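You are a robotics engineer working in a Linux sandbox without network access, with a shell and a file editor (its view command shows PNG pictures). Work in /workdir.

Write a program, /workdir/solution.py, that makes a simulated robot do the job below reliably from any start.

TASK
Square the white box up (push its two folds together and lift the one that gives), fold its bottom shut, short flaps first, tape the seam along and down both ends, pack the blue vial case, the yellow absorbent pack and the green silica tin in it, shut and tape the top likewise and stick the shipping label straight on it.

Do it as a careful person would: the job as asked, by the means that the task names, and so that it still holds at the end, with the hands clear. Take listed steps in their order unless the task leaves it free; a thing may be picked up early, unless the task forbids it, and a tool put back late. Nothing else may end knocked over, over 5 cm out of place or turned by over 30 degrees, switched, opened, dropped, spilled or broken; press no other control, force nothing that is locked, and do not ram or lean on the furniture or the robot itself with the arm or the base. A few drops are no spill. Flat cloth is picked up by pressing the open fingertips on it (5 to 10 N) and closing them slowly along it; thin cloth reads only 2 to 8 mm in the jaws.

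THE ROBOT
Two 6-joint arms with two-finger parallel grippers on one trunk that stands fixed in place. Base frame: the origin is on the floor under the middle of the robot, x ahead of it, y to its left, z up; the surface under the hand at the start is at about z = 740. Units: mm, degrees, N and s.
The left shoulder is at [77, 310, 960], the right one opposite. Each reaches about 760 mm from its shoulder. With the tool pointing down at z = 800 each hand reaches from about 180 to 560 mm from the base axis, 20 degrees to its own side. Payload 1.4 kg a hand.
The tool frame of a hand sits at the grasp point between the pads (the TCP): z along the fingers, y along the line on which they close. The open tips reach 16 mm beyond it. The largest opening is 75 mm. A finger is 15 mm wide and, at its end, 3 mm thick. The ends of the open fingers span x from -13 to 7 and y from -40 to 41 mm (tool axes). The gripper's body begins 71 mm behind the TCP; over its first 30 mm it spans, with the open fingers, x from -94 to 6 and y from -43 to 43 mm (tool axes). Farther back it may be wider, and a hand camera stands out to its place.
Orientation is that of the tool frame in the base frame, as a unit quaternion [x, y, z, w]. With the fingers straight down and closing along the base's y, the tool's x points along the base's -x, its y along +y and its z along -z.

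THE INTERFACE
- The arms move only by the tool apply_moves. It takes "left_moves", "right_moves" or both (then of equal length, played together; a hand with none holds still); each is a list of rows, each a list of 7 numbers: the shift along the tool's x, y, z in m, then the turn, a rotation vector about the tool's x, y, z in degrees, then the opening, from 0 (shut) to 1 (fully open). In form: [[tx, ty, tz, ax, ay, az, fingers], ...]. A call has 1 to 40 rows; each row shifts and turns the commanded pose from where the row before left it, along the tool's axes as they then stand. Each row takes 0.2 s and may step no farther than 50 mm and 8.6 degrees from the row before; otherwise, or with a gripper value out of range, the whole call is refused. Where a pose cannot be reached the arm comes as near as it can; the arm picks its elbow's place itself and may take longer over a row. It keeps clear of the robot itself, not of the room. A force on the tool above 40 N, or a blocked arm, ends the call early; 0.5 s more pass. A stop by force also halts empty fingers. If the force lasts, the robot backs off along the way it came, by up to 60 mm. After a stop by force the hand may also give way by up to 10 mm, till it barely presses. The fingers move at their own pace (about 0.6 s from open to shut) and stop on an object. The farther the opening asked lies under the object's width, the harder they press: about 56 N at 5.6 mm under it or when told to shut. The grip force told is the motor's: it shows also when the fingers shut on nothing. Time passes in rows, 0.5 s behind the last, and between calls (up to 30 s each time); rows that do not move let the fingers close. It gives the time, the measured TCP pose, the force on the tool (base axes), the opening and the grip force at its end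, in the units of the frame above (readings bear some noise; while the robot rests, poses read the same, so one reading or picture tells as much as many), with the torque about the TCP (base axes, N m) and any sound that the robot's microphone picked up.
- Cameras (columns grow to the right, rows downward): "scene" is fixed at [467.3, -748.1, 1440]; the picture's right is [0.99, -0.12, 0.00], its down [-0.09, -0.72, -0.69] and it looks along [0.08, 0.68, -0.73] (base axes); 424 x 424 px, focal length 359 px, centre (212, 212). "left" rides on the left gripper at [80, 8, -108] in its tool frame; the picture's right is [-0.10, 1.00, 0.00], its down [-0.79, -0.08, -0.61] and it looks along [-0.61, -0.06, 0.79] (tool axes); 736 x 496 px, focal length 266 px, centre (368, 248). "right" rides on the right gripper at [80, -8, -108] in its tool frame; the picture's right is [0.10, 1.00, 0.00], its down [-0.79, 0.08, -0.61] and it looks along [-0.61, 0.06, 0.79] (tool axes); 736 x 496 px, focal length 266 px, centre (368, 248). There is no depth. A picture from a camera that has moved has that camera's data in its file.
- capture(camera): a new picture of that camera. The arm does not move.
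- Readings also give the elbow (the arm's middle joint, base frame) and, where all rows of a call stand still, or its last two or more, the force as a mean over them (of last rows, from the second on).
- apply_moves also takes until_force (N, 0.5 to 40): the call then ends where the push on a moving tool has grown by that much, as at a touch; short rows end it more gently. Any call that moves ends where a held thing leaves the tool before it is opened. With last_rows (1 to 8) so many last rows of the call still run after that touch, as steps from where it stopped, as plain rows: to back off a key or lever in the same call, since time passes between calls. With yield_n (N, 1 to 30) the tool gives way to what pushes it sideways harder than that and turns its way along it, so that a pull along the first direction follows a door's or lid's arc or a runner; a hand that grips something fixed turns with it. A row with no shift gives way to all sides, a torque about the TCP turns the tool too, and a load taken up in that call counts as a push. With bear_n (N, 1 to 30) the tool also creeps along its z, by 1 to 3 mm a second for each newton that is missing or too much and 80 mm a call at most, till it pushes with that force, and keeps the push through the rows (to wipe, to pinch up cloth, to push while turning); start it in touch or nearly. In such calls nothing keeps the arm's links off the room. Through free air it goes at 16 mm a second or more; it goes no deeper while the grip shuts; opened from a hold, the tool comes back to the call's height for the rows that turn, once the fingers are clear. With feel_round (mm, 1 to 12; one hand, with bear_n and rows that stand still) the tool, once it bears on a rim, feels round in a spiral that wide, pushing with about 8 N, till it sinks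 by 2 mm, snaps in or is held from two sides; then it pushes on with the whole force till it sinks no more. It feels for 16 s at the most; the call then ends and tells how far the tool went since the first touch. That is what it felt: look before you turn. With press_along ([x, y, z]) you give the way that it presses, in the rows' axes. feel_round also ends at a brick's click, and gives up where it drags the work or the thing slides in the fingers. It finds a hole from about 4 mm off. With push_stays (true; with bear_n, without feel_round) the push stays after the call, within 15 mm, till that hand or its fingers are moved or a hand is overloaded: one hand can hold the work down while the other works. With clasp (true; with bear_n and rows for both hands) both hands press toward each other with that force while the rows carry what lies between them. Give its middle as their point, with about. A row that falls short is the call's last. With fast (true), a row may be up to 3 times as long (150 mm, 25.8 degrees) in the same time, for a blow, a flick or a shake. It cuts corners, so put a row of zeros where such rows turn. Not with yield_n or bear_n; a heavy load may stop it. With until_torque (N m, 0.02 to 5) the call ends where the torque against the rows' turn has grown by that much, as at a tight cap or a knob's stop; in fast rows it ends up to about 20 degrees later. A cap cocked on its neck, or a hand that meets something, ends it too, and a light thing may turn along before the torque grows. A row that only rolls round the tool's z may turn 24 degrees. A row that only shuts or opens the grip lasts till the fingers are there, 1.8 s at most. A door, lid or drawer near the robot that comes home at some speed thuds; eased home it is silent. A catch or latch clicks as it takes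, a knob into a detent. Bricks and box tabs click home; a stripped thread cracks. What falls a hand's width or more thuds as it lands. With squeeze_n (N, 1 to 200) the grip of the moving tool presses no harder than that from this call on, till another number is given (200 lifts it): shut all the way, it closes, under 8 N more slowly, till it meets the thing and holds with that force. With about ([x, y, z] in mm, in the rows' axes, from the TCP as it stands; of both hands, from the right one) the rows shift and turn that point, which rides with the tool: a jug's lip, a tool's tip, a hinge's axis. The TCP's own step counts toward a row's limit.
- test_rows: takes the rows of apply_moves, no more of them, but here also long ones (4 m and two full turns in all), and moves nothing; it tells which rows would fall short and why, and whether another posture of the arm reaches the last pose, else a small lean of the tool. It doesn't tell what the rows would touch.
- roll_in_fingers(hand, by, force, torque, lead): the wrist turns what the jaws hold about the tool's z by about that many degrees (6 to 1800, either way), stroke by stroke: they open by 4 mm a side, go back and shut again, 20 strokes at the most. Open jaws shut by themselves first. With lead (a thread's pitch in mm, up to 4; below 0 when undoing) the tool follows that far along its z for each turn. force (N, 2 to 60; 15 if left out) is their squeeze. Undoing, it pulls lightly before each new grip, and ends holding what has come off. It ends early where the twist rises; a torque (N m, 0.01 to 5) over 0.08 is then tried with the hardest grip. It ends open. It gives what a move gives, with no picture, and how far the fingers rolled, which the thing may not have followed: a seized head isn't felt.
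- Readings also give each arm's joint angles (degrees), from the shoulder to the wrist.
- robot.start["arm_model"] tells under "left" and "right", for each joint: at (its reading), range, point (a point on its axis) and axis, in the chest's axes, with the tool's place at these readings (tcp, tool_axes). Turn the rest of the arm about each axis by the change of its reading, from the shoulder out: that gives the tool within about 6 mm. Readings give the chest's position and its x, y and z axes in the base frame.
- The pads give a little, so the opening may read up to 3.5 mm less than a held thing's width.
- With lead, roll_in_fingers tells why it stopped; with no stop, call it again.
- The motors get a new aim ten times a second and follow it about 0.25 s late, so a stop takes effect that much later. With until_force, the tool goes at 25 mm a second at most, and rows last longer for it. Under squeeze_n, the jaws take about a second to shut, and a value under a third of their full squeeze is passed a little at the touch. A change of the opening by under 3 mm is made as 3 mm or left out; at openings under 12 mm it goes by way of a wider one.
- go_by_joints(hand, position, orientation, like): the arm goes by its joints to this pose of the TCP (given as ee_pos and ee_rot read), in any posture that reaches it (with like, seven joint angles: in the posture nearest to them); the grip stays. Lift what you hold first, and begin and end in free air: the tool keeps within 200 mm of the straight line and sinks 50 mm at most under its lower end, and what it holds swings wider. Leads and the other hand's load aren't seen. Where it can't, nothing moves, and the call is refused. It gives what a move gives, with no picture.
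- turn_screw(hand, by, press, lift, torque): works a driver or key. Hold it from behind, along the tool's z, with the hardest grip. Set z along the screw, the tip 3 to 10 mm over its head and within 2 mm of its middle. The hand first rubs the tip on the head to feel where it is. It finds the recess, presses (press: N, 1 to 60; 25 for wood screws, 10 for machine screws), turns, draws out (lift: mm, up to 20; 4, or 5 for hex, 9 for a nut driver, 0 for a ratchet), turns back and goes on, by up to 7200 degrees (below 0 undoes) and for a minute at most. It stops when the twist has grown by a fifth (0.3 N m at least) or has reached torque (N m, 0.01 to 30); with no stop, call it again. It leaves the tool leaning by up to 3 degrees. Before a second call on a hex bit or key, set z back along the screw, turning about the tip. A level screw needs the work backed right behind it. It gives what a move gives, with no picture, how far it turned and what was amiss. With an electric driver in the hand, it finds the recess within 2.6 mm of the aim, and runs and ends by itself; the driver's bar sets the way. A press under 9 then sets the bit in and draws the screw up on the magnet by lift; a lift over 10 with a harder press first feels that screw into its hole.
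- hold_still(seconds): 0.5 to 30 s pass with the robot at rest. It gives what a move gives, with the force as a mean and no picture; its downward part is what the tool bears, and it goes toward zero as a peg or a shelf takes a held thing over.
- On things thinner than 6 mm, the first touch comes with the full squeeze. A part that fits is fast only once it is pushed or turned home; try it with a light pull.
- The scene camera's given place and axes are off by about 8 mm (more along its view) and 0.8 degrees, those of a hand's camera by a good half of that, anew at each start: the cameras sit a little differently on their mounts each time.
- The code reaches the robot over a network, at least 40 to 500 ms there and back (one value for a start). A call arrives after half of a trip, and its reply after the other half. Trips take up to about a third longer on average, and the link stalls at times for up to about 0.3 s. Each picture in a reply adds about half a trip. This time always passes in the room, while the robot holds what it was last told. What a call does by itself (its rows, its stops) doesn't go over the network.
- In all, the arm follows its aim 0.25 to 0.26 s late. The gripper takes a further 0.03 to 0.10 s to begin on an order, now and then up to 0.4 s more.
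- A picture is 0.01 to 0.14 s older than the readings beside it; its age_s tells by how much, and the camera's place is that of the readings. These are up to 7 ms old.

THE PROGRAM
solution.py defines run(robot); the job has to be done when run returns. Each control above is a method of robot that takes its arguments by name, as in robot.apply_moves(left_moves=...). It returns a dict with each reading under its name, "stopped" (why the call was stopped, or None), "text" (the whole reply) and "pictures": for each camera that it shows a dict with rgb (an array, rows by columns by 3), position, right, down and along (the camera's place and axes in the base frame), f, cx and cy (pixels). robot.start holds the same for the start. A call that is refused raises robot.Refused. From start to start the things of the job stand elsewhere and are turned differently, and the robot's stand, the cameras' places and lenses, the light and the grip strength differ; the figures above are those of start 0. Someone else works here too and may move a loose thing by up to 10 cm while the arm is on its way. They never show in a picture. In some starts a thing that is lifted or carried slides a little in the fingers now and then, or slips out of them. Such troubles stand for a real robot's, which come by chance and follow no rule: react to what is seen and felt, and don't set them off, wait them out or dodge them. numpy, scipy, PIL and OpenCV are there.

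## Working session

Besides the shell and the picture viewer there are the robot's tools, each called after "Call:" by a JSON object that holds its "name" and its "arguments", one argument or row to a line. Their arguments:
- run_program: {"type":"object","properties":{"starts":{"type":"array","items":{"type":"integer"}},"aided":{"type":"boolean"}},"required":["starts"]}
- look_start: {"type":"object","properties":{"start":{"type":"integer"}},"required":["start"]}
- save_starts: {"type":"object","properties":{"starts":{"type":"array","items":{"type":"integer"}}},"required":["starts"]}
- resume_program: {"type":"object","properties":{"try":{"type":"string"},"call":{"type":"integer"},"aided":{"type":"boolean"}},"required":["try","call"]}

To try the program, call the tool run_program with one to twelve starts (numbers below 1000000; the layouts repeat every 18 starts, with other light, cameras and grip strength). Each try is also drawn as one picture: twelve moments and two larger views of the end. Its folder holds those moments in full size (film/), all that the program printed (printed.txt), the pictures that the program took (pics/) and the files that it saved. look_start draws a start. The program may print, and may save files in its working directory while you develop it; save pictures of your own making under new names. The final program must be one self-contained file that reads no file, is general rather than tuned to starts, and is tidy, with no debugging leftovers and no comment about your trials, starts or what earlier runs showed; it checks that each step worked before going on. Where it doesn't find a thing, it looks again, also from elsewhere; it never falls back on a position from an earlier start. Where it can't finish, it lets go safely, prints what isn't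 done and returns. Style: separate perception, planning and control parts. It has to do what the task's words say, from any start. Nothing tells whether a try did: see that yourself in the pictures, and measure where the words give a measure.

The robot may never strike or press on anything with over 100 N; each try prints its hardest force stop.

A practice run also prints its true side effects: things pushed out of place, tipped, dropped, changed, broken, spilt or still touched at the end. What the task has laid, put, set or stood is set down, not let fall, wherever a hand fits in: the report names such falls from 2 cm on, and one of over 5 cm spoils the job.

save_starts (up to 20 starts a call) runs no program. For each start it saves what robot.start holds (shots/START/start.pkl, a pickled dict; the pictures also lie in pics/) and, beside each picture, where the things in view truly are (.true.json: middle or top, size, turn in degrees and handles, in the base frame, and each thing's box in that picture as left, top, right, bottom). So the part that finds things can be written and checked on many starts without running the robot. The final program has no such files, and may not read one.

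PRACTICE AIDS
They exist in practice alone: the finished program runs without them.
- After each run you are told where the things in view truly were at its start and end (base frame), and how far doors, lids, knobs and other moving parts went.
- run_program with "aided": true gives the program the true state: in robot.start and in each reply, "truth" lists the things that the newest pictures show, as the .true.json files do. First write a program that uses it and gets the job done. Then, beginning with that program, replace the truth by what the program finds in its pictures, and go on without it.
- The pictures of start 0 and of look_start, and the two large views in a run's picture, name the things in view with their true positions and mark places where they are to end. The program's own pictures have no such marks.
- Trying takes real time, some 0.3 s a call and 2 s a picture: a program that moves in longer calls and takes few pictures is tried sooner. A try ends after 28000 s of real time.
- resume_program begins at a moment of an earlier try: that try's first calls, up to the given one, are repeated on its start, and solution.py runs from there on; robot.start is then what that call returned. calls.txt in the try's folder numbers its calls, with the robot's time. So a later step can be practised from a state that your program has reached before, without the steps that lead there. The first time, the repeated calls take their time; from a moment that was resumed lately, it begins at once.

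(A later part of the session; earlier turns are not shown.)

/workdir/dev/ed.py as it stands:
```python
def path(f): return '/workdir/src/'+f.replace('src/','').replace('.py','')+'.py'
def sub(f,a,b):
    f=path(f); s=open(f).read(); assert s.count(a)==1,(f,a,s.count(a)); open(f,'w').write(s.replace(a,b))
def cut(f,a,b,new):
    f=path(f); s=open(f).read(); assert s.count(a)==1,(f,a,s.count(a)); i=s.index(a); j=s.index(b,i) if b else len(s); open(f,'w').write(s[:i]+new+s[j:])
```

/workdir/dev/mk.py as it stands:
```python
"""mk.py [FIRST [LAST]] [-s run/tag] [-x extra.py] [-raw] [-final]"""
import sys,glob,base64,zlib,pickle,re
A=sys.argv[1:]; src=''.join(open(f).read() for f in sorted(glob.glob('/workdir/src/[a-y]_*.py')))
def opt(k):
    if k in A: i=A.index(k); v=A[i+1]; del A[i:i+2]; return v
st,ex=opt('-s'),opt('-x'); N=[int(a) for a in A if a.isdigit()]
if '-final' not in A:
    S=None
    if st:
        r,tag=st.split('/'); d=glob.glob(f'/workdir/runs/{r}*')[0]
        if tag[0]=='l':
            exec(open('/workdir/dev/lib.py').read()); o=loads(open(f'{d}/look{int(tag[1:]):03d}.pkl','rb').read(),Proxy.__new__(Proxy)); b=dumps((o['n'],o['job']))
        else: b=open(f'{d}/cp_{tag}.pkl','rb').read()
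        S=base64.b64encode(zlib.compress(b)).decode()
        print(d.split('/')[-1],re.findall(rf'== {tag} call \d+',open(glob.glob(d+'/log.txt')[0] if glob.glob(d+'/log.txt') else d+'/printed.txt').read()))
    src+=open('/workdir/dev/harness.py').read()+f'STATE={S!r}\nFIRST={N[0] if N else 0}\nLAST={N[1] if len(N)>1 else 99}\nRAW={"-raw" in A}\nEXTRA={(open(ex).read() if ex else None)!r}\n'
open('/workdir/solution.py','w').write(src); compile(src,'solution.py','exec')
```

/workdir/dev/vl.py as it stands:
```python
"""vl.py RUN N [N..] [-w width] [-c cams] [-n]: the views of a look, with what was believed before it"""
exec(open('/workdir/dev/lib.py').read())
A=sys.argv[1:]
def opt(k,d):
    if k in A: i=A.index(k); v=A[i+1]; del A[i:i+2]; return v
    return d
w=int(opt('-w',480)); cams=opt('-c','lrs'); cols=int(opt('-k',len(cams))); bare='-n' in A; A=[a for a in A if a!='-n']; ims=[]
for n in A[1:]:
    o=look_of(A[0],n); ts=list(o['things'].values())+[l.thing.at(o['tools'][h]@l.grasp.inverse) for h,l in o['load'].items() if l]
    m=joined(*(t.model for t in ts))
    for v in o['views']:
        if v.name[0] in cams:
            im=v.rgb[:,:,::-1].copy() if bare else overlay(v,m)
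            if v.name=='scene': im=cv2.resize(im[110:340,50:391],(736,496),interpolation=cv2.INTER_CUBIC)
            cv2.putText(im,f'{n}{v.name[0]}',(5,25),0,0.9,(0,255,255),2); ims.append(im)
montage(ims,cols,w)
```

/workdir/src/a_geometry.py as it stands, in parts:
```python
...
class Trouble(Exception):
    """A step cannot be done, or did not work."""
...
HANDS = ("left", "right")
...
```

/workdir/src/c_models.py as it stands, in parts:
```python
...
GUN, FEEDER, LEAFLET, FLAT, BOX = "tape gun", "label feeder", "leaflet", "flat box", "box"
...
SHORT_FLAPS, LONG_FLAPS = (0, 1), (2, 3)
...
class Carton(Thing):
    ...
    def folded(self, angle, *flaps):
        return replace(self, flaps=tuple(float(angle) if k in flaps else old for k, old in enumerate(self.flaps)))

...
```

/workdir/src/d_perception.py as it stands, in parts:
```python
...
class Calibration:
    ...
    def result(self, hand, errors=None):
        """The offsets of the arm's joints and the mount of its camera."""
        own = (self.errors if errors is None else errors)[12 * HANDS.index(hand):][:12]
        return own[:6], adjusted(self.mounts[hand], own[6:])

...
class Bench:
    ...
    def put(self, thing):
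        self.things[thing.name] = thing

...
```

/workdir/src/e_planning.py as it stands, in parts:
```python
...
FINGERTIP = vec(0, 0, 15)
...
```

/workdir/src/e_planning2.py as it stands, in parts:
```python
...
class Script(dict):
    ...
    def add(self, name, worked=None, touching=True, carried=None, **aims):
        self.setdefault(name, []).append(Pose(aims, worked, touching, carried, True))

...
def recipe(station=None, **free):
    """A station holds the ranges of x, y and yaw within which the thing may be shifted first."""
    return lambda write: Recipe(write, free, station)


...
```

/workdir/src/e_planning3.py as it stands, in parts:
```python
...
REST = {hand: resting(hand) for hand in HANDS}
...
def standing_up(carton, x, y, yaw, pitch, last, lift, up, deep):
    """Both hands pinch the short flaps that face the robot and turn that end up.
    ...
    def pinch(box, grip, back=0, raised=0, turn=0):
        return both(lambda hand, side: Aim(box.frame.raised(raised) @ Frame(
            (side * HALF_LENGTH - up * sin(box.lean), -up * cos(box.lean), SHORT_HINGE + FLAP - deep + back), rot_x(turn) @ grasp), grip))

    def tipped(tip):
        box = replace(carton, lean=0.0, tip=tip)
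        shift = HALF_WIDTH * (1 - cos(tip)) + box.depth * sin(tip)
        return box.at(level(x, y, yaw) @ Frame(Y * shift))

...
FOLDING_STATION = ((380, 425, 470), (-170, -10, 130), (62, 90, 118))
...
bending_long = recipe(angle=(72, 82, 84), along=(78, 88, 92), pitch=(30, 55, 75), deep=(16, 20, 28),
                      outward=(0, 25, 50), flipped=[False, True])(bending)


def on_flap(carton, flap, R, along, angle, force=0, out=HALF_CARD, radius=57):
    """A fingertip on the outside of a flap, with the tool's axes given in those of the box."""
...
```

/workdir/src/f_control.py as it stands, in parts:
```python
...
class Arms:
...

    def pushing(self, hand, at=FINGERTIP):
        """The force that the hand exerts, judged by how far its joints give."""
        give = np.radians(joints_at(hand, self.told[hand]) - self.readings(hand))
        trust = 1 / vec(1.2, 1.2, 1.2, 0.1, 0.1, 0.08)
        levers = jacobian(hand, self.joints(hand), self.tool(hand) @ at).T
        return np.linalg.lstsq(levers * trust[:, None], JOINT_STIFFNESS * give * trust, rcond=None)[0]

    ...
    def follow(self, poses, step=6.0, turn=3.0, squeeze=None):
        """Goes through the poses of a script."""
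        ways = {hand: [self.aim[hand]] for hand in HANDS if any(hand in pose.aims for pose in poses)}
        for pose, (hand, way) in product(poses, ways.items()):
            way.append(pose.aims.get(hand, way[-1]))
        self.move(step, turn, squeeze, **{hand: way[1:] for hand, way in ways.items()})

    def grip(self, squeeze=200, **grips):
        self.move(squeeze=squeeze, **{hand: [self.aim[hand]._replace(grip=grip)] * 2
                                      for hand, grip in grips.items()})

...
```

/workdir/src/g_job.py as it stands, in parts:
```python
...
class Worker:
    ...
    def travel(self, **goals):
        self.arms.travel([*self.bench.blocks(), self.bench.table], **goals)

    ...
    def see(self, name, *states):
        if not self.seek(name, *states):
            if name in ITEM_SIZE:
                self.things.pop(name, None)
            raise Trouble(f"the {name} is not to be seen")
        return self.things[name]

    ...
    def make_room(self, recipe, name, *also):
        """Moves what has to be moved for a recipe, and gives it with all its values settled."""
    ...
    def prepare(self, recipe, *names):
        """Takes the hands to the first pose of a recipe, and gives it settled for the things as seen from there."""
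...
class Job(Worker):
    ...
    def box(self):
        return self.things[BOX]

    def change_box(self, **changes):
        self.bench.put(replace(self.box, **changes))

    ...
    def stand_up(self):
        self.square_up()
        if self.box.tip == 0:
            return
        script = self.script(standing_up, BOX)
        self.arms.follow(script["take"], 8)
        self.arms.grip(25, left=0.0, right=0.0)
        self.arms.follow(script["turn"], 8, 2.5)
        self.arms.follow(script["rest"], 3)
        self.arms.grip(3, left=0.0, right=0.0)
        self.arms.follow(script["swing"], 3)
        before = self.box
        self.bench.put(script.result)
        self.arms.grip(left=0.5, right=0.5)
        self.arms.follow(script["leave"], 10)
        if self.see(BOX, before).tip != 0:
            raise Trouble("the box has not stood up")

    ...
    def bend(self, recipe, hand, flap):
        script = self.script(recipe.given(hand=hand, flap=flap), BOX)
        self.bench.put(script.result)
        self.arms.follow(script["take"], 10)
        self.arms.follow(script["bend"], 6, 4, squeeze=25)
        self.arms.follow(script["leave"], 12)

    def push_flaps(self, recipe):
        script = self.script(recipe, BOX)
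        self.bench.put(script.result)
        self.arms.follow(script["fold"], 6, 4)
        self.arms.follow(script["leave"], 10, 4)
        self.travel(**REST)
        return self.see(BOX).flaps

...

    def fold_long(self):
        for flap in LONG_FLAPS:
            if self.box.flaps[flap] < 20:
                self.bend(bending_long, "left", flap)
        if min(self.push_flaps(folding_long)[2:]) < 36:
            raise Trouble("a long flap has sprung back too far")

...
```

```bash
cd /workdir && export OMP_NUM_THREADS=1; sed -n '/pack the green/,/r451/p' runs/101_start28/log.txt | cut -c1-150; grep "^4[0-5][0-9] " runs/101_start28/moves.txt | cut -c1-250 | tail -12; sed -n '/^@recipe(left_toward/,/^def lying/p' src/e_planning3.py
```

```text
   pack the green silica tin
 packing ->(420,-0,90) w1.2 0s  
 shifting  w1.1 1s  
  [356] pe gun NOT FOUND, guess (518,-419,62) T  0s
  [356] box (465,160,129) tip0 lean0 [0,0,0,0] T (475,139,127) z792 tip0 wall87 bb90 rb90 fb90 lb90 ft8 1s
  [363] pe gun NOT FOUND, guess (518,-419,62) T (509,-432,59) z769 0s
  [363] box (419,-8,87) tip0 lean0 [0,0,0,0] T (421,-23,86) z792 tip0 wall87 bb90 rb90 fb90 lb90 ft8 1s
 packing  w1.2 0s  
  [367] ca tin (400,-461,-0) T (387,-470,-77) z758 0s
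  [371] ca tin (401,-461,-0) T (387,-470,-77) z758 0s
  [378] box (418,-10,87) tip0 lean0 [0,0,0,0] T (421,-23,86) z792 tip0 wall87 bb90 fb90 lb90 ft8 1s
 peering  w0.1 0s  
  [387] pe gun NOT FOUND, guess (518,-419,62) T  0s
  [387] box (417,-9,87) tip0 lean0 [0,0,0,0] T (421,-23,86) z792 tip0 wall87 bb90 rb90 fb90 ft7 0s
== 9 call 389 t=943
   fold the top's short flaps in
 folding_short  w1.4 0s  
 bending  w1.2 0s  
  [393] box (420,-10,87) tip0 lean0 [0,0,0,0] T (421,-23,86) z792 tip0 wall87 bb90 fb90 lb90 ft7 1s
 bending  w1.2 0s  
  [401] box (426,-43,86) tip0 lean0 [0,0,0,0] T (428,-57,86) z792 tip0 wall87 bb90 fb90 lb90 ft7 1s
 bending  w1.2 0s  
  [405] box (427,-43,87) tip0 lean0 [0,0,0,0] T (428,-57,86) z792 tip0 wall87 bb90 rb90 lb90 ft7 1s
 folding_short  w0.2 0s  
  [413] pe gun NOT FOUND, guess (518,-419,62) T (509,-432,59) z769 1s
  [413] box (441,-16,83) tip0 lean0 [0,1,0,0] T (446,-31,83) z792 tip0 wall87 bb90 rb90 lb90 ft7 1s
 folding_short  w1.1 0s  
  [417] pe gun NOT FOUND, guess (518,-419,62) T (509,-432,59) z769 1s
  [417] box (441,-15,83) tip0 lean0 [0,1,0,0] T (446,-31,83) z792 tip0 wall87 lb90 ft7 0s
  [419] heard None stopped stopped in row 21 (right hand): the force on the tool passed its limit at 44 N (the readings are from after the stop); the 
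  [419] TEXT stops so far: 1, the hardest at 44 N
  [420] TEXT stops so far: 1, the hardest at 44 N
  [421] TEXT stops so far: 1, the hardest at 44 N
A try failed, as a move was stopped: stopped in row 21 (right hand): the force on the tool passed its limit at 44 N (the readings are from after the s
== r421 call 421 t=1008
  [422] TEXT stops so far: 1, the hardest at 44 N
  [423] TEXT stops so far: 1, the hardest at 44 N
  [424] TEXT stops so far: 1, the hardest at 44 N
  [425] TEXT stops so far: 1, the hardest at 44 N
  [426] TEXT stops so far: 1, the hardest at 44 N
  [427] TEXT stops so far: 1, the hardest at 44 N
  [428] TEXT stops so far: 1, the hardest at 44 N
  [431] box (442,-19,83) tip0 lean0 [91,4,0,0] T (444,-32,82) z792 tip0 wall87 lb90 ft7 2s
 folding_short  w1.1 0s  
 bending  w1.2 0s  
  [432] TEXT stops so far: 1, the hardest at 44 N
  [435] box (441,-17,83) tip0 lean0 [91,4,0,0] T (444,-32,82) z792 tip0 wall87 rb90 lb90 ft7 1s
  [436] TEXT stops so far: 1, the hardest at 44 N
  [437] TEXT stops so far: 1, the hardest at 44 N
  [438] TEXT stops so far: 1, the hardest at 44 N
  [439] TEXT stops so far: 1, the hardest at 44 N
 folding_short  w1.1 0s  
  [440] TEXT stops so far: 1, the hardest at 44 N
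  [443] pe gun NOT FOUND, guess (518,-419,62) T (509,-432,59) z769 1s
  [443] box (458,11,80) tip0 lean0 [91,1,0,0] T (464,-4,79) z792 tip0 wall87 rb90 lb90 ft7 3s
 folding_short  w3.1 1s  arms@fold14=3
  [444] TEXT stops so far: 1, the hardest at 44 N
  [447] pe gun NOT FOUND, guess (518,-419,62) T (509,-432,59) z769 1s
  [447] box (458,11,80) tip0 lean0 [91,1,0,0] T (464,-4,79) z792 tip0 wall87 lb90 ft7 1s
  [448] TEXT stops so far: 1, the hardest at 44 N
  [449] heard None stopped stopped in row 21 (right hand): the force on the tool passed its limit at 46 N (the readings are from after the stop); the 
  [449] TEXT stops so far: 2, the hardest at 46 N
  [450] TEXT stops so far: 2, the hardest at 46 N
  [451] TEXT stops so far: 2, the hardest at 46 N
A try failed, as a move was stopped: stopped in row 21 (right hand): the force on the tool passed its limit at 46 N (the readings are from after the s
== r451 call 451 t=1069
437 bend 8r | r at [448 -128 883] off [-0.8 -0.9 1.8] 1d ask [0 0 0] push [2 0 -4] F [0 1 0] w 45.0
438 bend 22r | r at [449 -118 881] off [3.1 2.2 0.6] 1d ask [0 0 0] push [-1 0 1] F [3 2 0] w 37.4
439 bend 6r | r at [407 -96 933] off [-0. 0.2 -1.7] 1d ask [0 0 0] push [-1 0 2] F [0 -1 -2] w 37.3
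440 prepare 19r | l at [475 130 940] off [1.7 1.1 1.3] 1d ask [0 0 0] push [0 -1 -2] F [-4 2 -2] w 0.0 | r at [440 -169 940] off [0.9 -0.5 0.8] 0d ask [0 0 0] push [0 0 -1] F [-4 0 -1] w 0.0
444 prepare 3r | l at [509 155 940] off [0.6 -0.4 1.4] 0d ask [0 0 0] push [0 -1 -1] F [-6 1 -1] w 0.0 | r at [457 -142 940] off [-0.7 1. 1.1] 1d ask [0 0 0] push [1 0 -1] F [-3 1 -1] w 0.0
448 prepare 1r | l at [510 155 940] off [0.8 0.8 1. ] 0d ask [0 0 0] push [0 -1 -1] F [-6 1 -2] w 0.0 | r at [456 -142 940] off [0.1 0.4 0.1] 0d ask [0 0 0] push [0 0 0] F [2 0 1] w 0.0
451 push_flaps 69r | l at [494 72 805] off [9.2 65.6 81.3] 13d ask [0 1 -2] push [0 0 -1] F [-1 1 0] w 0.0 | r at [470 -60 805] off [-15.2 -61.8 77.7] 12d ask [0 -1 -2] push [0 0 -1] F [-2 -2 0] w 0.0
454 withdraw 2r | l at [503 133 890] off [1.7 0.7 0.2] 0d ask [0 0 0] push [0 0 0] F [-2 1 -1] w 14.0
455 withdraw 11r | l at [500 164 963] off [1.5 0.2 2. ] 0d ask [0 0 0] push [0 -1 -2] F [1 -1 1] w 14.0
456 withdraw 2r | r at [457 -117 886] off [0.5 -1. -0. ] 0d ask [0 0 0] push [0 0 0] F [0 0 0] w 14.0
457 withdraw 11r | r at [444 -146 959] off [0.4 -0.5 -1.9] 1d ask [0 0 0] push [-1 0 3] F [0 1 -2] w 14.0
458 let_go 14r | l at [319 222 984] off [-1. -0.7 -0.5] 1d ask [0 0 0] push [0 0 1] F [2 -1 2] w 74.8 | r at [319 -222 984] off [-0.7 0.5 -0.2] 0d ask [0 0 0] push [0 0 0] F [1 0 1] w 75.0
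@recipe(left_toward=(-110, -50, -10), left_tilt=(20, 45, 70), right_toward=(10, 55, 120), right_tilt=(20, 42, 70),
        left_roll=(-100, 0, 100), right_roll=(-100, 0, 100), follow=(0, 0.5, 1), near=(-25, 0, 25),
        up=(-15, 10, 30), bow=(-60, 0, 60))
def shifting(carton, goal, left_toward, left_tilt, right_toward, right_tilt, left_roll, right_roll,
             follow, near, up, bow):
    """Two fingertips, one on each end wall, slide the box over the table. They go a little far, as it trails."""
    lean = {"left": (left_toward, left_tilt, left_toward + left_roll),
            "right": (right_toward, right_tilt, right_toward + right_roll)}

    def hold(place, gap, force=0, raised=0):
        middle = (carton.place.yaw + goal.yaw) / 2
        turn = rot_z(follow * (place.yaw - middle) + (middle - 90) / 2 - place.yaw)
        point = vec(0, near, carton.attitude.p[2] + up + raised) - X * up * sin(carton.lean) * sin(carton.tip)
        return both(lambda hand, side: touch(place, point + X * side * (END_WALL + gap),
                                             turn @ leaning(*lean[hand]), -side * X, force))

    script, ahead = Script(), goal.p - carton.place.p
    beyond = Frame(goal.p + 5 * ahead / (np.linalg.norm(ahead) + 3),
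                   goal.R @ rot_z(2.5 * np.tanh((goal.yaw - carton.place.yaw) / 3) * (carton.tip != 90)))
    script.add("ready", carton.solid, **hold(carton.place, 28, raised=10))
    script.add("take", carton.solid, **hold(carton.place, 0))
    for place in (carton.place, *way(carton.place, beyond, bow)):
        script.add("shift", carton.at(place).solid, **hold(place, 0, 8))
    script.add("leave", **hold(beyond, 0))
    script.add("leave", carton.at(goal).solid, **hold(goal, 28, raised=10))
    return script


SLACK, UPPER_LAYER = 8.0, 10.2


def lying(angle):
```

```bash
cd /workdir && export OMP_NUM_THREADS=1; grep "^\(39\|40\|41\|42\)[0-9] " runs/101_start28/moves.txt | cut -c1-190 | head -14; python dev/vl.py 101_start28 393 401 405 -w 480 -c lrs
```

```text
390 prepare 18r | l at [397 104 937] off [-2.2 -0.1 -2.4] 1d ask [0 0 0] push [0 0 2] F [0 2 0] w 44.7 | r at [319 -222 984] off [-1.4 -2.3 -1.3] 1d ask [0 0 0] push [1 -1 0] F [2 1 2] w 74.
394 prepare 1r | l at [400 104 937] off [-1.6 0.3 -3.5] 1d ask [0 0 0] push [-2 0 5] F [-2 1 -1] w 44.7 | r at [319 -222 984] off [-1.5 -2.3 -0.9] 1d ask [0 0 0] push [1 -1 -1] F [2 0 1] w 7
395 bend 8r | l at [445 101 884] off [-1.8 0.9 -2.8] 1d ask [0 0 0] push [-1 0 3] F [-2 1 0] w 44.7
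396 bend 22r | l at [444 88 881] off [2.8 -2.6 -2.4] 1d ask [0 0 0] push [-3 -1 5] F [3 -3 0] w 38.0
397 bend 6r | l at [398 74 933] off [0. -0.5 -4.8] 1d ask [0 0 0] push [-3 -1 7] F [1 0 -1] w 38.0
398 prepare 9r | l at [319 222 984] off [-1.7 1. -2.6] 1d ask [0 0 0] push [-1 1 4] F [2 -1 2] w 75.0 | r at [389 -120 937] off [-2.8 -2.5 -0.7] 1d ask [0 0 0] push [2 -1 -2] F [1 -1 1] w 44
402 prepare 4r | r at [394 -153 937] off [-1.4 -3.6 0.7] 0d ask [0 0 0] push [2 0 -3] F [0 0 2] w 44.9 | l at [319 222 984] off [-1.7 1. -2.6] 1d ask [0 0 0] push [-1 1 4] F [2 0 0] w 75.0
406 prepare 1r | r at [394 -154 937] off [-1.9 -3.4 -0.9] 0d ask [0 0 0] push [0 0 0] F [-2 -1 0] w 44.9 | l at [319 222 984] off [-1.7 1. -2.6] 1d ask [0 0 0] push [-1 1 4] F [0 0 2] w 75.0
407 bend 7r | r at [439 -156 884] off [-3.2 -3.4 -2.2] 0d ask [0 0 0] push [0 0 1] F [-3 -1 -1] w 44.9
408 bend 22r | r at [440 -143 881] off [0.2 -1. -0.5] 1d ask [0 0 0] push [-2 0 2] F [2 2 -2] w 37.7
409 bend 6r | r at [396 -124 933] off [-1.2 -2.7 -2. ] 1d ask [0 0 0] push [-2 0 3] F [0 0 -1] w 37.7
410 prepare 19r | l at [444 106 940] off [-0.6 0.3 -4.2] 1d ask [0 0 0] push [-1 2 5] F [-2 1 0] w 0.0 | r at [426 -194 940] off [1.1 -3.2 0.1] 0d ask [0 0 0] push [0 1 -1] F [-2 -1 0] w 0.0
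414 prepare 3r | l at [475 131 940] off [0.7 1.6 -2.3] 1d ask [0 0 0] push [-1 1 3] F [-5 1 -1] w 0.0 | r at [440 -168 940] off [-0.8 -3. -0.7] 1d ask [0 0 0] push [0 0 0] F [-4 0 -1] w 0.0
418 prepare 1r | l at [475 132 940] off [0.9 0.5 -2.9] 1d ask [0 0 0] push [-1 1 4] F [-2 0 -1] w 0.0 | r at [440 -167 940] off [-0.8 -2.5 -0.2] 1d ask [0 0 0] push [0 0 -1] F [-1 -2 0] w 0.
```

View /workdir/v/a.png

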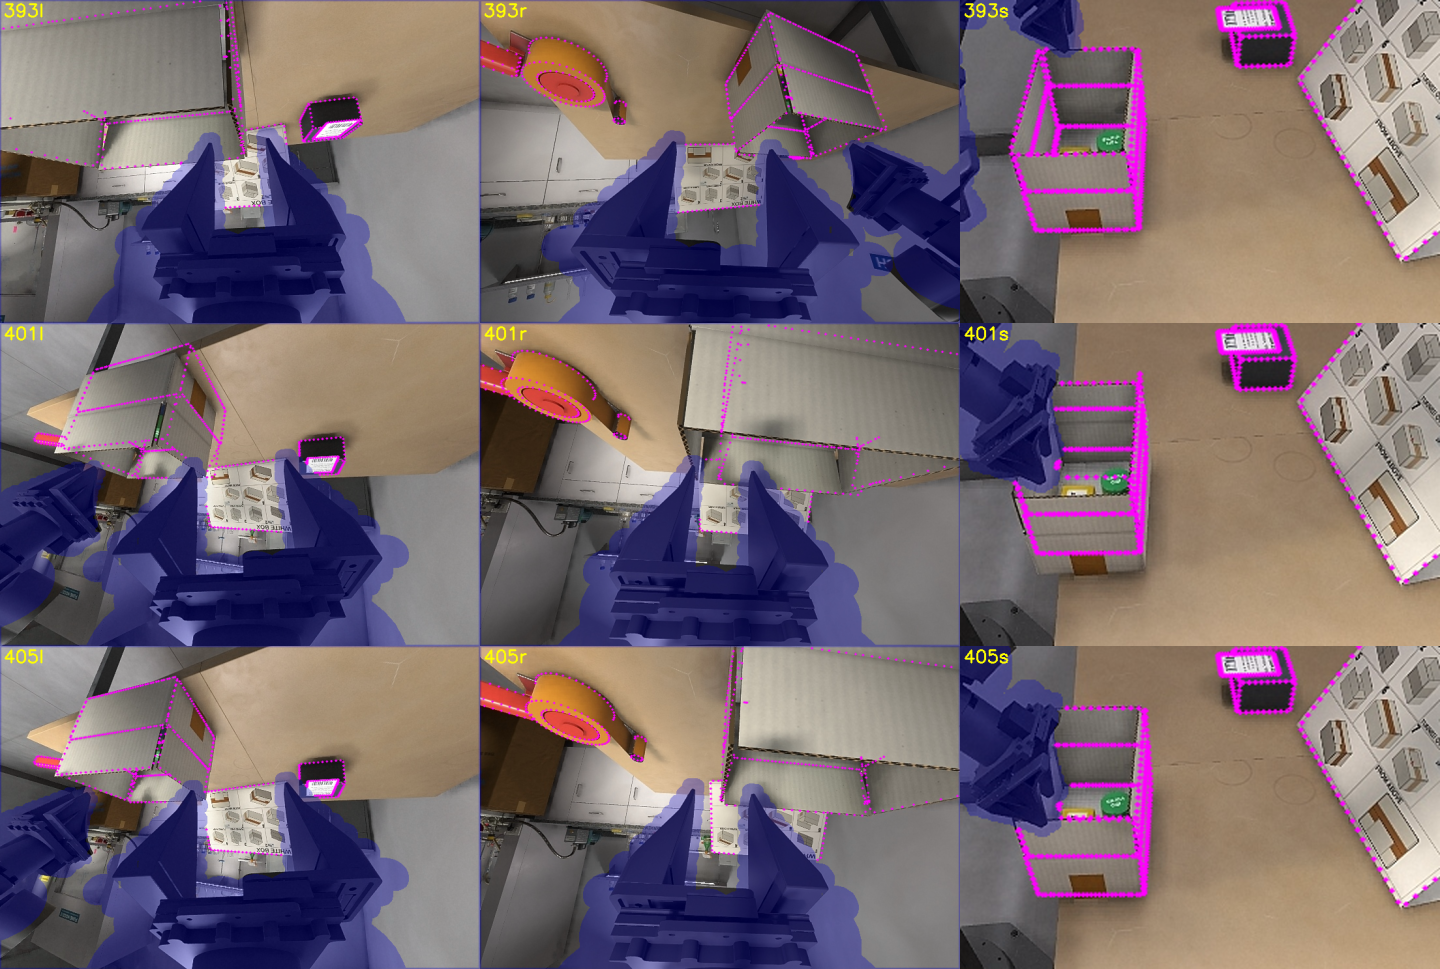

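```bash
cd /workdir && export OMP_NUM_THREADS=1; grep -n "ft[0-9-]\|^ [a-z]\|^   [a-z]" runs/101_start28/log.txt | sed -n '20,70p' | cut -c1-150 | grep -B8 -A3 -m2 "ft[0-9-]"; echo; for r in runs/09[67]_* runs/10[01]_*; do echo -n "$r: "; sed -n '/turn the box/,/fold the top/p' $r/log.txt | grep " box " | grep -o "[fblr]t-\?[0-9]\+" | sort | uniq -c | tr -s ' \n' ' '; echo; done
```

```text
33: taping ->(498,-167,139) w0.5 5s  
34: shifting  w0.0 1s  
36:  [134] box (444,-6,93) tip0 lean2 [90,90,0,0] T (448,-21,91) z866 tip180 wall87 rb88 lb85 ft8 0s
37:  [141] box (507,-163,137) tip0 lean0 [90,90,0,0] T (502,-178,134) z866 tip180 wall87 rb86 lb85 ft8 1s
38: taping  w1.4 2s  
39: bending  w1.9 1s  
40:  [145] box (504,-163,137) tip0 lean1 [90,90,0,0] T (502,-178,134) z866 tip180 wall87 rb86 lb85 ft8 1s

runs/096_start10: 
runs/096_start11: 
runs/096_start12: 
runs/096_start13: 
runs/096_start14: 
runs/096_start15: 
runs/096_start16: 
runs/096_start8: 
runs/097_start12: 
runs/097_start16: 
runs/097_start17:  7 rt5 
runs/097_start5: 
runs/097_start7: 
runs/097_start8:  3 rt5 
runs/100_start0: 
runs/100_start1: 
runs/100_start2: 
runs/100_start3: 
runs/100_start4: 
runs/100_start6: 
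runs/101_start25: 
runs/101_start27: 
runs/101_start28:  1 ft7 15 ft8 1 ft9 
runs/101_start29: 
runs/101_start31: 
runs/101_start32: 
runs/101_start33:  2 rt3 5 rt6 
runs/101_start34: 
```

```bash
cd /workdir && export OMP_NUM_THREADS=1; sed -n '12,37p' runs/101_start28/log.txt | cut -c1-150; sed -n '/^@recipe(station=((470/,/^FOLDING_STATION/p' src/e_planning3.py; grep " stand_up " runs/101_start28/moves.txt | head -8 | cut -c1-250
```

```text
== 2 call 68 t=160
   stand the box on end
 standing_up  w2.4 3s  
  [72] box (540,49,71) tip90 lean7 [0,0,0,0] T (544,30,69) z818 tip90 wall83  1s
  [84] box (441,-4,91) tip0 lean1 [0,0,0,0] T (444,-18,88) z866 tip180 wall88 ft8 1s
== 3 call 84 t=210
   fold the bottom's short flaps in
 folding_short  w0.2 0s  
 bending  w0.7 0s  
  [88] box (443,-5,91) tip0 lean1 [0,0,0,0] T (444,-18,88) z866 tip180 wall88 ft8 1s
 bending  w0.2 0s  
  [96] box (445,-10,92) tip0 lean2 [13,0,0,0] T (447,-28,89) z866 tip180 wall86 lb16 ft8 1s
 folding_short  w0.2 0s  
  [104] box (444,-7,94) tip0 lean4 [13,17,0,0] T (447,-21,92) z866 tip180 wall86 rb16 lb16 2s
  [112] box (445,-7,93) tip0 lean3 [84,85,0,0] T (448,-21,91) z866 tip180 wall87 rb88 lb85 ft8 2s
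== 4 call 112 t=284
   shut and tape the bottom
 parking_gun  w0.0 0s  
  [116] pe gun (691,-343,-4) T (683,-366,-7) z769 0s
  [120] pe gun (691,-343,-4) T (683,-366,-7) z769 0s
  [130] pe gun (521,-417,62) T (511,-434,60) z769 0s
 taping ->(498,-167,139) w0.5 5s  
 shifting  w0.0 1s  
  [134] pe gun (531,-435,70) T  0s
  [134] box (444,-6,93) tip0 lean2 [90,90,0,0] T (448,-21,91) z866 tip180 wall87 rb88 lb85 ft8 0s
  [141] box (507,-163,137) tip0 lean0 [90,90,0,0] T (502,-178,134) z866 tip180 wall87 rb86 lb85 ft8 1s
@recipe(station=((470, 510, 570), (-170, -20, 130), (65, 90, 115)),
        x=(380, 402, 470), y=(-170, -10, 130), yaw=(62, 90, 118), pitch=(7, 15, 22), last=(14, 19, 27),
        lift=(25, 45, 70), up=(-8, 6, 25), deep=(17, 23, 34))
def standing_up(carton, x, y, yaw, pitch, last, lift, up, deep):
    """Both hands pinch the short flaps that face the robot and turn that end up.

    The wrists cannot turn all the way, so the flaps swing in a light grip for the last part.
    """
    grasp = axes((0, sin(pitch), -cos(pitch)), Y)

    def pinch(box, grip, back=0, raised=0, turn=0):
        return both(lambda hand, side: Aim(box.frame.raised(raised) @ Frame(
            (side * HALF_LENGTH - up * sin(box.lean), -up * cos(box.lean), SHORT_HINGE + FLAP - deep + back), rot_x(turn) @ grasp), grip))

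    def tipped(tip):
        box = replace(carton, lean=0.0, tip=tip)
        shift = HALF_WIDTH * (1 - cos(tip)) + box.depth * sin(tip)
        return box.at(level(x, y, yaw) @ Frame(Y * shift))

    script = Script()
    script.add("ready", carton.solid, **pinch(carton, 0.6, 68, 15))
    script.add("take", carton.solid, **pinch(carton, 0.6, 55))
    script.add("take", carton.without(*SHORT_FLAPS), False, **pinch(carton, 0.6))
    for share in np.linspace(0, 1, 7):
        box = replace(carton, lean=0.0, tip=90 + (last - 90) * share,
                      place=carton.place.toward(tipped(last).place, share))
        height = lift + (18 - lift) * share
        script.add("turn", box.at(box.place.raised(height)).solid, **pinch(box, 0, raised=height))
    script.add("rest", **pinch(tipped(last), 0, raised=1))
    for tip in np.linspace(last, 0, 3)[1:]:
        script.add("swing", tipped(tip).solid, **pinch(tipped(tip), 0, raised=-1, turn=tip - last))
    script.add("leave", tipped(0).solid, **pinch(tipped(0), 0.5, 68, turn=-last - 15))
    script.result = tipped(0)
    return script.then(folding_short(tipped(0)))


FOLDING_STATION = ((380, 425, 470), (-170, -10, 130), (62, 90, 118))
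74 stand_up 10r | l at [501 181 806] off [1.1 -1.2 -0. ] 1d ask [0 0 0] push [-8 3 4] F [-2 2 3] w 44.9 | r at [429 -31 806] off [-1.5 -0.7 0.9] 0d ask [0 0 0] push [3 0 -2] F [-2 -2 3] w 45.0
75 stand_up 2r | l at [501 181 806] off [1.5 0.2 -0.7] 0d ask [0 0 0] push [-11 3 6] F [0 -1 0] w 2.9 | r at [429 -31 806] off [-0.6 0.3 1.4] 1d ask [0 0 0] push [2 -1 -2] F [-1 0 -1] w 2.9
76 stand_up 40r | l at [309 112 971] off [3.7 0.8 -1.4] 1d ask [0 0 0] push [-1 0 3] F [-1 3 0] w 2.9 | r at [308 -112 971] off [3.8 -1.7 -0.2] 1d ask [0 0 0] push [-1 0 0] F [-3 -2 -3] w 2.9
77 stand_up 6r | l at [309 112 954] off [-7.5 0.5 5.3] 1d ask [0 0 0] push [1 0 -10] F [-1 -1 19] w 2.9 | r at [308 -112 954] off [-1.3 -4.6 3.3] 1d ask [0 0 0] push [-1 1 -7] F [0 0 10] w 2.9
78 stand_up 2r | l at [309 112 954] off [-6.7 0. 5.1] 1d ask [0 0 0] push [1 0 -10] F [-3 1 15] w 3.4 | r at [308 -112 954] off [-1.7 -4. 3.2] 1d ask [0 0 0] push [0 1 -7] F [2 0 8] w 3.2
79 stand_up 38r | l at [416 112 944] off [-7.5 1.9 4. ] 1d ask [0 0 0] push [1 0 -6] F [-6 2 8] w 3.5 | r at [415 -112 944] off [-4.5 -4.4 4.9] 0d ask [0 0 0] push [0 1 -7] F [-4 -1 8] w 3.4
80 stand_up 2r | l at [416 112 944] off [-3.1 -0.4 0.1] 1d ask [0 0 0] push [0 1 0] F [-2 1 0] w 37.4 | r at [415 -112 944] off [-5.1 -4.9 5.4] 1d ask [0 0 0] push [0 1 -8] F [1 1 1] w 37.3
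81 stand_up 7r | l at [420 112 1013] off [-1.4 -0.1 -2.5] 1d ask [0 0 0] push [0 1 3] F [5 -3 3] w 37.4 | r at [419 -112 1013] off [-1.7 0. -1.4] 1d ask [0 0 0] push [0 -1 1] F [3 0 3] w 37.3
```

```bash
cd /workdir && for r in runs/097_* runs/10[01]_*; do echo -n "${r:5}: "; grep " stand_up " $r/moves.txt | grep -A3 "stand_up [34][0-9]r.*w [23]\.[0-9]$" | grep "stand_up \([56]r\|3[0-9]r\|4[0-9]r\)" | sed -n '1,3p' | sed 's/at \[[^]]*\] //g; s/off \[[^ ]* [^ ]* \([^]]*\)\] [0-9]*d ask \[0 0 0\] push \[[^ ]* [^ ]* \([^]]*\)\] F \[[^ ]* [^ ]* \([^]]*\)\] w [0-9.]*/\1,\2,\3/g; s/[0-9]* stand_up//; s/ | [lr]//g' | tr '\n' ';'; echo -n " short: "; grep -A1 " folding_short" $r/log.txt | grep " box " | grep -o "\[[0-9-]*,[0-9-]*,0,0\]" | tr '\n' ' '; echo; done
```

```text
097_start12:  39r 0.1,0,0 -3.5,8,-2; 6r 1. ,-2,6 -2.9,7,4; 36r 3.6,-5,4 0.3,0,4; short: [12,19,0,0] [18,17,0,0] 
097_start16:  39r -1.5,3,-2 -1.1,3,-2; 6r 0.5,-1,7 0.8,-2,5; 40r 1.7,-3,5 3.4,-6,5; short: [15,16,0,0] 
097_start17:  39r 0.1,0,0 -0.6,2,-3; 6r 3.9,-8,9 2. ,-4,6; 38r 5.3,-9,6 2.5,-4,6; short: [14,19,0,0] [13,17,0,0] 
097_start5:  39r -0.6,1,-2 -0.8,2,-1; 6r 2.3,-4,7 -0. ,0,-1; 34r 2.6,-4,6 3.7,-6,3; short: [11,17,0,0] [14,16,0,0] 
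097_start7:  39r -1.1,3,0 0.4,-1,-2; 6r 0.6,-1,6 -0.2,1,3; 36r 2.5,-4,4 3. ,-5,3; short: [13,13,0,0] 
097_start8:  39r -0. ,0,-1 -1.4,3,-2; 6r 3.4,-7,11 -0. ,0,4; 36r 6.8,-10,9 3.7,-6,5; short: [11,17,0,0] [13,17,0,0] 
100_start0:  37r 1.4,-3,-2 1.2,-2,-2; 6r 1.1,-2,0 0.5,-1,1; 36r 3.8,-6,6 6.5,-9,9; short: [14,24,0,0] [15,16,0,0] 
100_start1:  37r 1.6,-3,-1 -2.3,5,-2; 6r 0.7,-1,1 -2.2,4,-2; 40r 3.2,-4,3 1. ,-1,-2; short: [15,16,0,0] [20,18,0,0] 
100_start2:  38r 4.5,-7,4 2.4,-4,4; 36r 0.4,0,-2 -2.3,4,-2; 6r 3.9,-5,9 1.3,-3,9; short: [12,17,0,0] [13,21,0,0] 
100_start3:  37r -0.3,1,-2 -0.5,1,-3; 6r -0.5,1,1 -0.1,0,1; 40r 4.3,-6,3 1.2,-2,0; short: [16,16,0,0] [14,20,0,0] 
100_start4:  39r 0.1,0,-2 1.5,-3,-2; 6r 0.8,-1,4 2. ,-5,1; 36r 3.7,-5,4 6.2,-10,7; short: [14,13,0,0] [12,20,0,0] 
100_start6:  39r -0. ,0,-2 1.2,-2,-1; 6r 2.8,-6,7 1.1,-2,2; 36r 5.6,-8,7 3.4,-5,4; short: [11,17,0,0] [15,20,0,0] 
101_start25:  39r -1.6,3,-3 0.2,0,0; 6r -0.8,2,4 -0.1,1,1; 36r 2.8,-4,6 3. ,-5,2; short: [13,16,0,0] [15,17,0,0] 
101_start27:  39r 2.6,-6,-4 -1.3,3,-1; 6r 4. ,-9,6 2.6,-6,1; 38r 5.5,-9,7 6.2,-10,5; short: [12,17,0,0] 
101_start28:  40r -1.4,3,0 -0.2,0,-3; 6r 5.3,-10,19 3.3,-7,10; 38r 4. ,-6,8 4.9,-7,8; short: [13,17,0,0] 
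101_start29:  39r -0.2,1,-2 -2.8,7,0; 6r -0.3,1,2 -2.6,7,1; 36r 3.6,-5,4 2.6,-4,5; short: [13,17,0,0] [13,18,0,0] 
101_start31:  39r 0.9,-2,-1 0.9,-2,-2; 6r 2.2,-5,5 1.4,-3,4; 36r 3.7,-6,0 2.4,-3,3; short: [8,19,0,0] [13,16,0,0] 
101_start32:  41r -0.2,1,2 -0.5,1,-3; 6r 6.2,-12,13 5.6,-12,18; 38r 3.5,-5,5 3.8,-6,4; short: [14,19,0,0] 
101_start33:  39r 2.7,-6,-2 0.6,-1,-2; 6r 4.5,-10,6 1. ,-2,1; 36r 6.8,-11,7 4.1,-7,6; short: [21,17,0,0] [13,20,0,0] 
101_start34:  39r 0.6,-1,-2 -0.9,2,-3; 6r 2.3,-5,6 -0. ,0,4; 36r 3.2,-5,4 2.6,-4,0; short: [14,17,0,0] [14,19,0,0] 
```

```bash
cd /workdir && export OMP_NUM_THREADS=1; sed -n '/^class Script/,/^class Planner/p' src/e_planning2.py; cat > dev/t.py <<'E'
from ed import *
sub('e_planning3','def standing_up(carton, x, y, yaw, pitch, last, lift, up, deep):','def standing_up(carton, x, y, yaw, pitch, last, lift, up, deep, sole=1.0):')
sub('e_planning3','''    The wrists cannot turn all the way, so the flaps swing in a light grip for the last part.
''','''    The wrists cannot turn all the way, so the box is rested on an edge, at the height called its sole,
    and the flaps swing in a light grip for the last part.
''')
sub('e_planning3','''    script.add("rest", **pinch(tipped(last), 0, raised=1))''','''    script.add("rest", **pinch(tipped(last), 0, raised=sole))''')
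sub('e_planning3','''raised=-1, turn=tip - last''','''raised=sole - 2, turn=tip - last''')
sub('e_planning3','''                      outward=(0, 25, 50), flipped=[False, True])(bending)
''','''                      outward=(0, 25, 50), flipped=[False, True])(bending)
splaying = recipe(FOLDING_STATION, angle=[-18], along=(0, 60, 92), pitch=(0, 30, 70), deep=(16, 20, 28),
                  outward=(0, 25, 50), flipped=[False, True])(bending)
''')
sub('f_control','''    def pushing(self, hand, at=FINGERTIP):''','''    def borne(self):
        """The upward force on both hands together, as the motors tell it."""
        return sum(self.reply[hand + "_force"][2] for hand in HANDS)

    def pushing(self, hand, at=FINGERTIP):''')
cut('g_job','''        script = self.script(standing_up, BOX)
''','''        self.arms.grip(3, left=0.0''','''        recipe = self.prepare(standing_up, BOX)
        script = recipe(self.box, sole=12)
        self.arms.follow(script["take"], 8)
        self.arms.grip(25, left=0.0, right=0.0)
        self.arms.follow(script["turn"], 8, 2.5)
        self.arms.follow(script["rest"], 3)
        hanging = self.arms.borne()
        for sole in np.arange(8, -6, -1.5):
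            script = recipe(self.box, sole=sole)
            self.arms.follow(script["rest"], 3)
            if self.arms.borne() - hanging > 7:
                break
''')
cut('g_job','    def push_flaps','    def fold_long','''    def flaps_seen(self):
        self.travel(**REST)
        return self.see(BOX).flaps

    def push_flaps(self, recipe):
        script = self.script(recipe, BOX)
        self.change_box(in_doubt=script.result.in_doubt)
        self.arms.follow(script["fold"], 6, 4)
        self.bench.put(script.result)
        self.arms.follow(script["leave"], 10, 4)
        return self.flaps_seen()

    def bend_short(self):
        for hand, flap in zip(HANDS, SHORT_FLAPS):
            if self.box.flaps[flap] < 10:
                self.bend(bending_short, hand, flap)
        return self.flaps_seen()

    def fold_short(self):
        """Short flaps that will not bend are caught on a long one that leans in, so those are splayed."""
        self.make_room(folding_short, BOX)
        if min(self.bend_short()[:2]) < 7:
            for flap in LONG_FLAPS:
                self.bend(splaying, "left", flap)
            self.bend_short()
        if min(self.push_flaps(folding_short)[:2]) < 70:
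            raise Trouble("a short flap has sprung back too far")
        self.bench.put(self.box.folded(90, *SHORT_FLAPS))

''')
E
PYTHONPATH=dev python dev/t.py; sed -i 's/^            odd=\[l for l in o.get(.text.,..).split(.\\n.) if l and not l.startswith((/&"stops so far",/' dev/harness.py; grep -c "stops so far" dev/harness.py; python dev/mk.py 9 11 -s 101_start28/9
```

```text
class Script(dict):
    """Named runs of poses. A hand that has no aim in a pose stays where it is."""

    def add(self, name, worked=None, touching=True, carried=None, **aims):
        self.setdefault(name, []).append(Pose(aims, worked, touching, carried, True))

    def then(self, following):
        """Makes the place at which this script ends suit the one that is to follow."""
        self["then"] = [pose._replace(binding=False) for pose in following.poses[::2]]
        return self

    @property
    def poses(self):
        aims, poses = {}, []
        for pose in (pose for run in self.values() for pose in run):
            aims = {**pose.aims, **{hand: aim for hand, aim in aims.items() if hand not in pose.aims}}
            poses.append(pose._replace(aims=aims))
        return poses

    @property
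    def sweep(self):
        """Balls for all that moves."""
        groups = []
        for pose in self.poses:
            groups += [arm_shape(hand, joints_at(hand, aim.tool), aim.grip) for hand, aim in pose.aims.items()]
            groups += [bulk(model) for model in (pose.worked, pose.carried) if model]
        return balls(*groups)


class Recipe:
    """Writes a script for things from free values: ranges as (least, usual, most), choices as lists."""

    def __init__(self, write, free, station=None, values=()):
        self.write, self.free, self.station, self.values = write, free, station, dict(values)

    def __call__(self, *things, **values):
        usual = {name: free[0] if isinstance(free, list) else free[1] for name, free in self.free.items()}
        return self.write(*things, **{**usual, **self.values, **values})

    def given(self, **values):
        """The same recipe with these values settled."""
        free = {name: free for name, free in self.free.items() if name not in values}
        return Recipe(self.write, free, self.station, {**self.values, **values})

    def like(self, values):
        """The same recipe with these values as its usual ones."""
        free = {name: (free[0], values[name], free[2]) if isinstance(free, tuple)
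                else sorted(free, key=lambda choice: choice != values[name]) for name, free in self.free.items()}
        return Recipe(self.write, free, self.station, self.values)

    def here(self):
        return Recipe(self.write, self.free, None, self.values)


def recipe(station=None, **free):
    """A station holds the ranges of x, y and yaw within which the thing may be shifted first."""
    return lambda write: Recipe(write, free, station)


def bulk(model):
    return balls((model.edges[::2], 2.0), (model.skin[::3], 2.0))


def shortfall(room, wanted):
    return 10 * np.maximum(1 - np.asarray(room) / wanted, 0)


class Planner:
1
101_start28 ['== 9 call 389']
```

Call:
{"name": "resume_program", "arguments": {
  "try": "101_start28",
  "call": 389,
  "aided": true
}}

```text
start 28: the program ran to its end; ended at 1644 s after 310 calls; force stops 5, the hardest at 46 N; side effects: parcel back top is still touched; picture: runs/102_start28/film.png
truly, at the start (base frame, mm): blue vial case middle [511.0, 359.0, 759.0], turned 153.0 degrees; white box inside top [504.0, 69.0, 818.0], turned -111.0 degrees; yellow absorbent pack middle [439.0, 251.0, 755.0], turned 165.0 degrees; green silica tin middle [420.0, -279.0, 758.0], turned -77.0 degrees; shipping label middle [726.0, 295.0, 815.0], turned -93.0 degrees; white box right bottom flap middle [401.0, -90.0, 744.0], turned to -0.0 degrees (shut 90.0, open 0.0); white box back bottom flap middle [410.0, -56.0, 751.0], turned to 0.0 degrees (shut 90.0, open 0.0); white box right wall middle [481.0, -120.0, 744.0], turned to 2.0 degrees (shut 90.0, open 0.0); white box back wall middle [493.0, -87.0, 751.0], turned to 178.0 degrees (shut 90.0, open 0.0); white box left bottom flap middle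 [478.0, 116.0, 748.0], turned to 0.0 degrees (shut 90.0, open 0.0); white box front bottom flap middle [462.0, 84.0, 742.0], turned to 0.0 degrees (shut 90.0, open 0.0); white box right top flap middle [560.0, -150.0, 744.0], turned to -0.0 degrees (shut 90.0, open 0.0); white box back top flap middle [576.0, -118.0, 751.0], turned to 0.0 degrees (shut 90.0, open 0.0); white box left wall middle [558.0, 86.0, 748.0], turned to 2.0 degrees (shut 90.0, open 0.0); white box front top flap middle [629.0, 22.0, 742.0], turned to 0.0 degrees (shut 90.0, open 0.0); white box left top flap middle [638.0, 56.0, 748.0], turned to 0.0 degrees (shut 90.0, open 0.0)
truly, at the end (base frame, mm): white box middle [565.0, -149.0, 792.0], turned -41.0 degrees; blue vial case middle [546.0, -177.0, 766.0], turned 144.0 degrees; white box inside top [515.0, -207.0, 748.0], turned -41.0 degrees; yellow absorbent pack middle [502.0, -250.0, 761.0], turned 138.0 degrees; green silica tin middle [538.0, -178.0, 803.0], turned 68.0 degrees; shipping label middle [726.0, 295.0, 815.0], turned -93.0 degrees; white box front top flap middle [564.0, -150.0, 881.0], turned to 2.4 degrees (shut 90.0, open 0.0); white box back top flap middle [470.0, -269.0, 881.0], turned to 1.4 degrees (shut 90.0, open 0.0); white box left top flap middle [436.0, -139.0, 877.0], turned to 7.4 degrees (shut 90.0, open 0.0); white box right top flap middle [584.0, -267.0, 870.0], turned to 37.0 degrees (shut 90.0, open 0.0); white box back wall middle [470.0, -269.0, 792.0], turned to 92.5 degrees (shut 90.0, open 0.0); white box left wall middle [432.0, -136.0, 792.0], turned to 87.5 degrees (shut 90.0, open 0.0); white box front bottom flap middle [540.0, -177.0, 742.0], turned to 89.9 degrees (shut 90.0, open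 0.0); white box right wall middle [602.0, -282.0, 792.0], turned to 87.5 degrees (shut 90.0, open 0.0); white box left bottom flap middle [462.0, -160.0, 746.0], turned to 89.7 degrees (shut 90.0, open 0.0); white box back bottom flap middle [494.0, -240.0, 742.0], turned to 89.9 degrees (shut 90.0, open 0.0)
truly, parts that move: white box right bottom flap turns from 90 (shut) to 0 (open) degrees: -0 at the start, -0.3 to 136.2 on the way, 89.7 at the end; white box back bottom flap turns from 90 (shut) to 0 (open) degrees: 0 at the start, -1.5 to 90.3 on the way, 89.9 at the end; white box right wall turns from 90 (shut) to 0 (open) degrees: 2 at the start, 2 to 114.9 on the way, 87.5 at the end; white box back wall turns from 90 (shut) to 0 (open) degrees: 178 at the start, 65.1 to 178 on the way, 92.5 at the end; white box left bottom flap turns from 90 (shut) to 0 (open) degrees: 0 at the start, -1.2 to 149.8 on the way, 89.7 at the end; white box front bottom flap turns from 90 (shut) to 0 (open) degrees: 0 at the start, -1.5 to 90.3 on the way, 89.9 at the end; white box right top flap turns from 90 (shut) to 0 (open) degrees: -0 at the start, -0.2 to 57.6 on the way, 37 at the end; white box back top flap turns from 90 (shut) to 0 (open) degrees: 0 at the start, -1.1 to 7.1 on the way, 1.4 at the end
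[511] A try failed, as a move was stopped: stopped in row 14 (right hand): the force on the tool passed its limit at 45 N (the readings are from after the stop); the commanded pose is now the measured one.
[571] A try failed, as a move was stopped: stopped in row 16 (right hand): the force on the tool passed its limit at 46 N (the readings are from after the stop); the commanded pose is now the measured one.
[601] A try failed, as a move was stopped: stopped in row 16 (right hand): the force on the tool passed its limit at 43 N (the readings are from after the stop); the commanded pose is now the measured one.
[650] A try failed, as a move was stopped: stopped in row 14 (right hand): the force on the tool passed its limit at 44 N (the readings are from after the stop); the commanded pose is now the measured one.
[699] A try failed, as a move was stopped: stopped in row 14 (right hand): the force on the tool passed its limit at 45 N (the readings are from after the stop); the commanded pose is now the measured one.
[699] ERR Trouble('5 tries in a row failed') ['persist:2500']
```

```bash
cd /workdir && grep -v "NOT FOUND\|heard" runs/102_start28/log.txt | cut -c1-140 | head -40
```

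```text
== 9 call 389 t=0
   fold the top's short flaps in
 folding_short  w1.4 0s  
 bending  w1.2 0s  
  [393] box (419,-8,87) tip0 lean0 [0,0,0,0] T (421,-23,86) z792 tip0 wall87 ft7 lb90 bb90 fb90 1s
 bending  w1.2 0s  
  [401] box (426,-41,86) tip0 lean0 [56,0,0,0] T (428,-55,85) z792 tip0 wall87 ft7 lb90 bb90 fb90 1s
 bending  w1.2 0s  
  [405] box (426,-41,87) tip0 lean0 [56,0,0,0] T (428,-55,85) z792 tip0 wall87 ft7 lb90 bb90 rb90 1s
  [413] box (439,-16,84) tip0 lean0 [56,4,0,0] T (444,-28,83) z792 tip0 wall87 ft7 lb90 bb90 fb90 rb90 1s
 bending  w0.1 0s  
  [417] box (439,-15,84) tip0 lean0 [56,4,0,0] T (444,-28,83) z792 tip0 wall87 ft7 lb90 bb90 fb90 rb90 1s
 bending ->(427,20,93) w1.2 1s  
 shifting  w1.8 1s  
  [425] box (438,-15,84) tip0 lean0 [56,4,0,0] T (442,-28,83) z792 tip0 wall87 ft7 lb90 bb90 fb90 rb90 1s
  [432] box (431,19,94) tip0 lean0 [56,4,0,0] T (435,4,94) z792 tip0 wall88 ft7 lb90 bb90 fb90 rb90 0s
 bending  w0.4 0s  
  [436] box (430,17,94) tip0 lean0 [56,4,0,0] T (435,4,94) z792 tip0 wall92 ft7 lb90 bb90 fb90 rb90 1s
 bending  w1.1 0s  
  [444] box (456,19,90) tip0 lean0 [56,4,0,-8] T (460,-2,89) z792 tip0 wall88 lb90 rb90 1s
 bending  w1.1 0s  
  [448] box (456,13,90) tip0 lean0 [56,4,0,-8] T (460,-2,89) z792 tip0 wall88 lb90 rb90 1s
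  [456] box (458,12,89) tip0 lean0 [56,16,0,-8] T (462,-2,88) z792 tip0 wall88 rt17 lb90 1s
 folding_short  w0.2 0s  
  [460] box (457,14,89) tip0 lean0 [56,16,0,-8] T (462,-2,88) z792 tip0 wall88 rt17 lb90 1s
  [468] box (467,-90,92) tip0 lean0 [90,90,0,-8] T (467,-104,91) z792 tip0 wall88 lt7 rt37 lb90 3s
== 10 call 468 t=1119
   shut and tape the top
 taping ->(496,-178,138) w3.6 3s  xtures/0@finish24=4
 shifting  w0.7 1s  
  [472] box (466,-89,92) tip0 lean0 [90,90,0,-8] T (467,-104,91) z792 tip0 wall88 lt7 rt37 lb90 bb90 fb90 rb90 1s
  [479] box (503,-177,136) tip0 lean0 [90,90,0,-8] T (498,-189,135) z792 tip0 wall88 lt7 rt37 lb90 bb90 fb90 rb90 1s
 taping  w3.6 0s  xtures/0@finish24=4
 bending  w3.9 1s  fing1@bend6=4
  [483] box (494,-173,134) tip0 lean0 [90,90,0,-8] T (488,-184,133) z792 tip0 wall88 lt7 rt37 lb90 bb90 fb90 rb90 1s
 bending  w0.5 1s  
  [491] box (518,-201,144) tip0 lean0 [90,90,-1,-8] T (516,-216,144) z792 tip0 wall87 lt7 rt37 lb90 bb90 fb90 3s
 bending  w0.4 1s  
  [495] box (520,-201,144) tip0 lean0 [90,90,-1,-8] T (516,-216,144) z792 tip0 wall87 lt7 rt37 lb90 fb90 1s
 folding_long  w0.3 0s  
```

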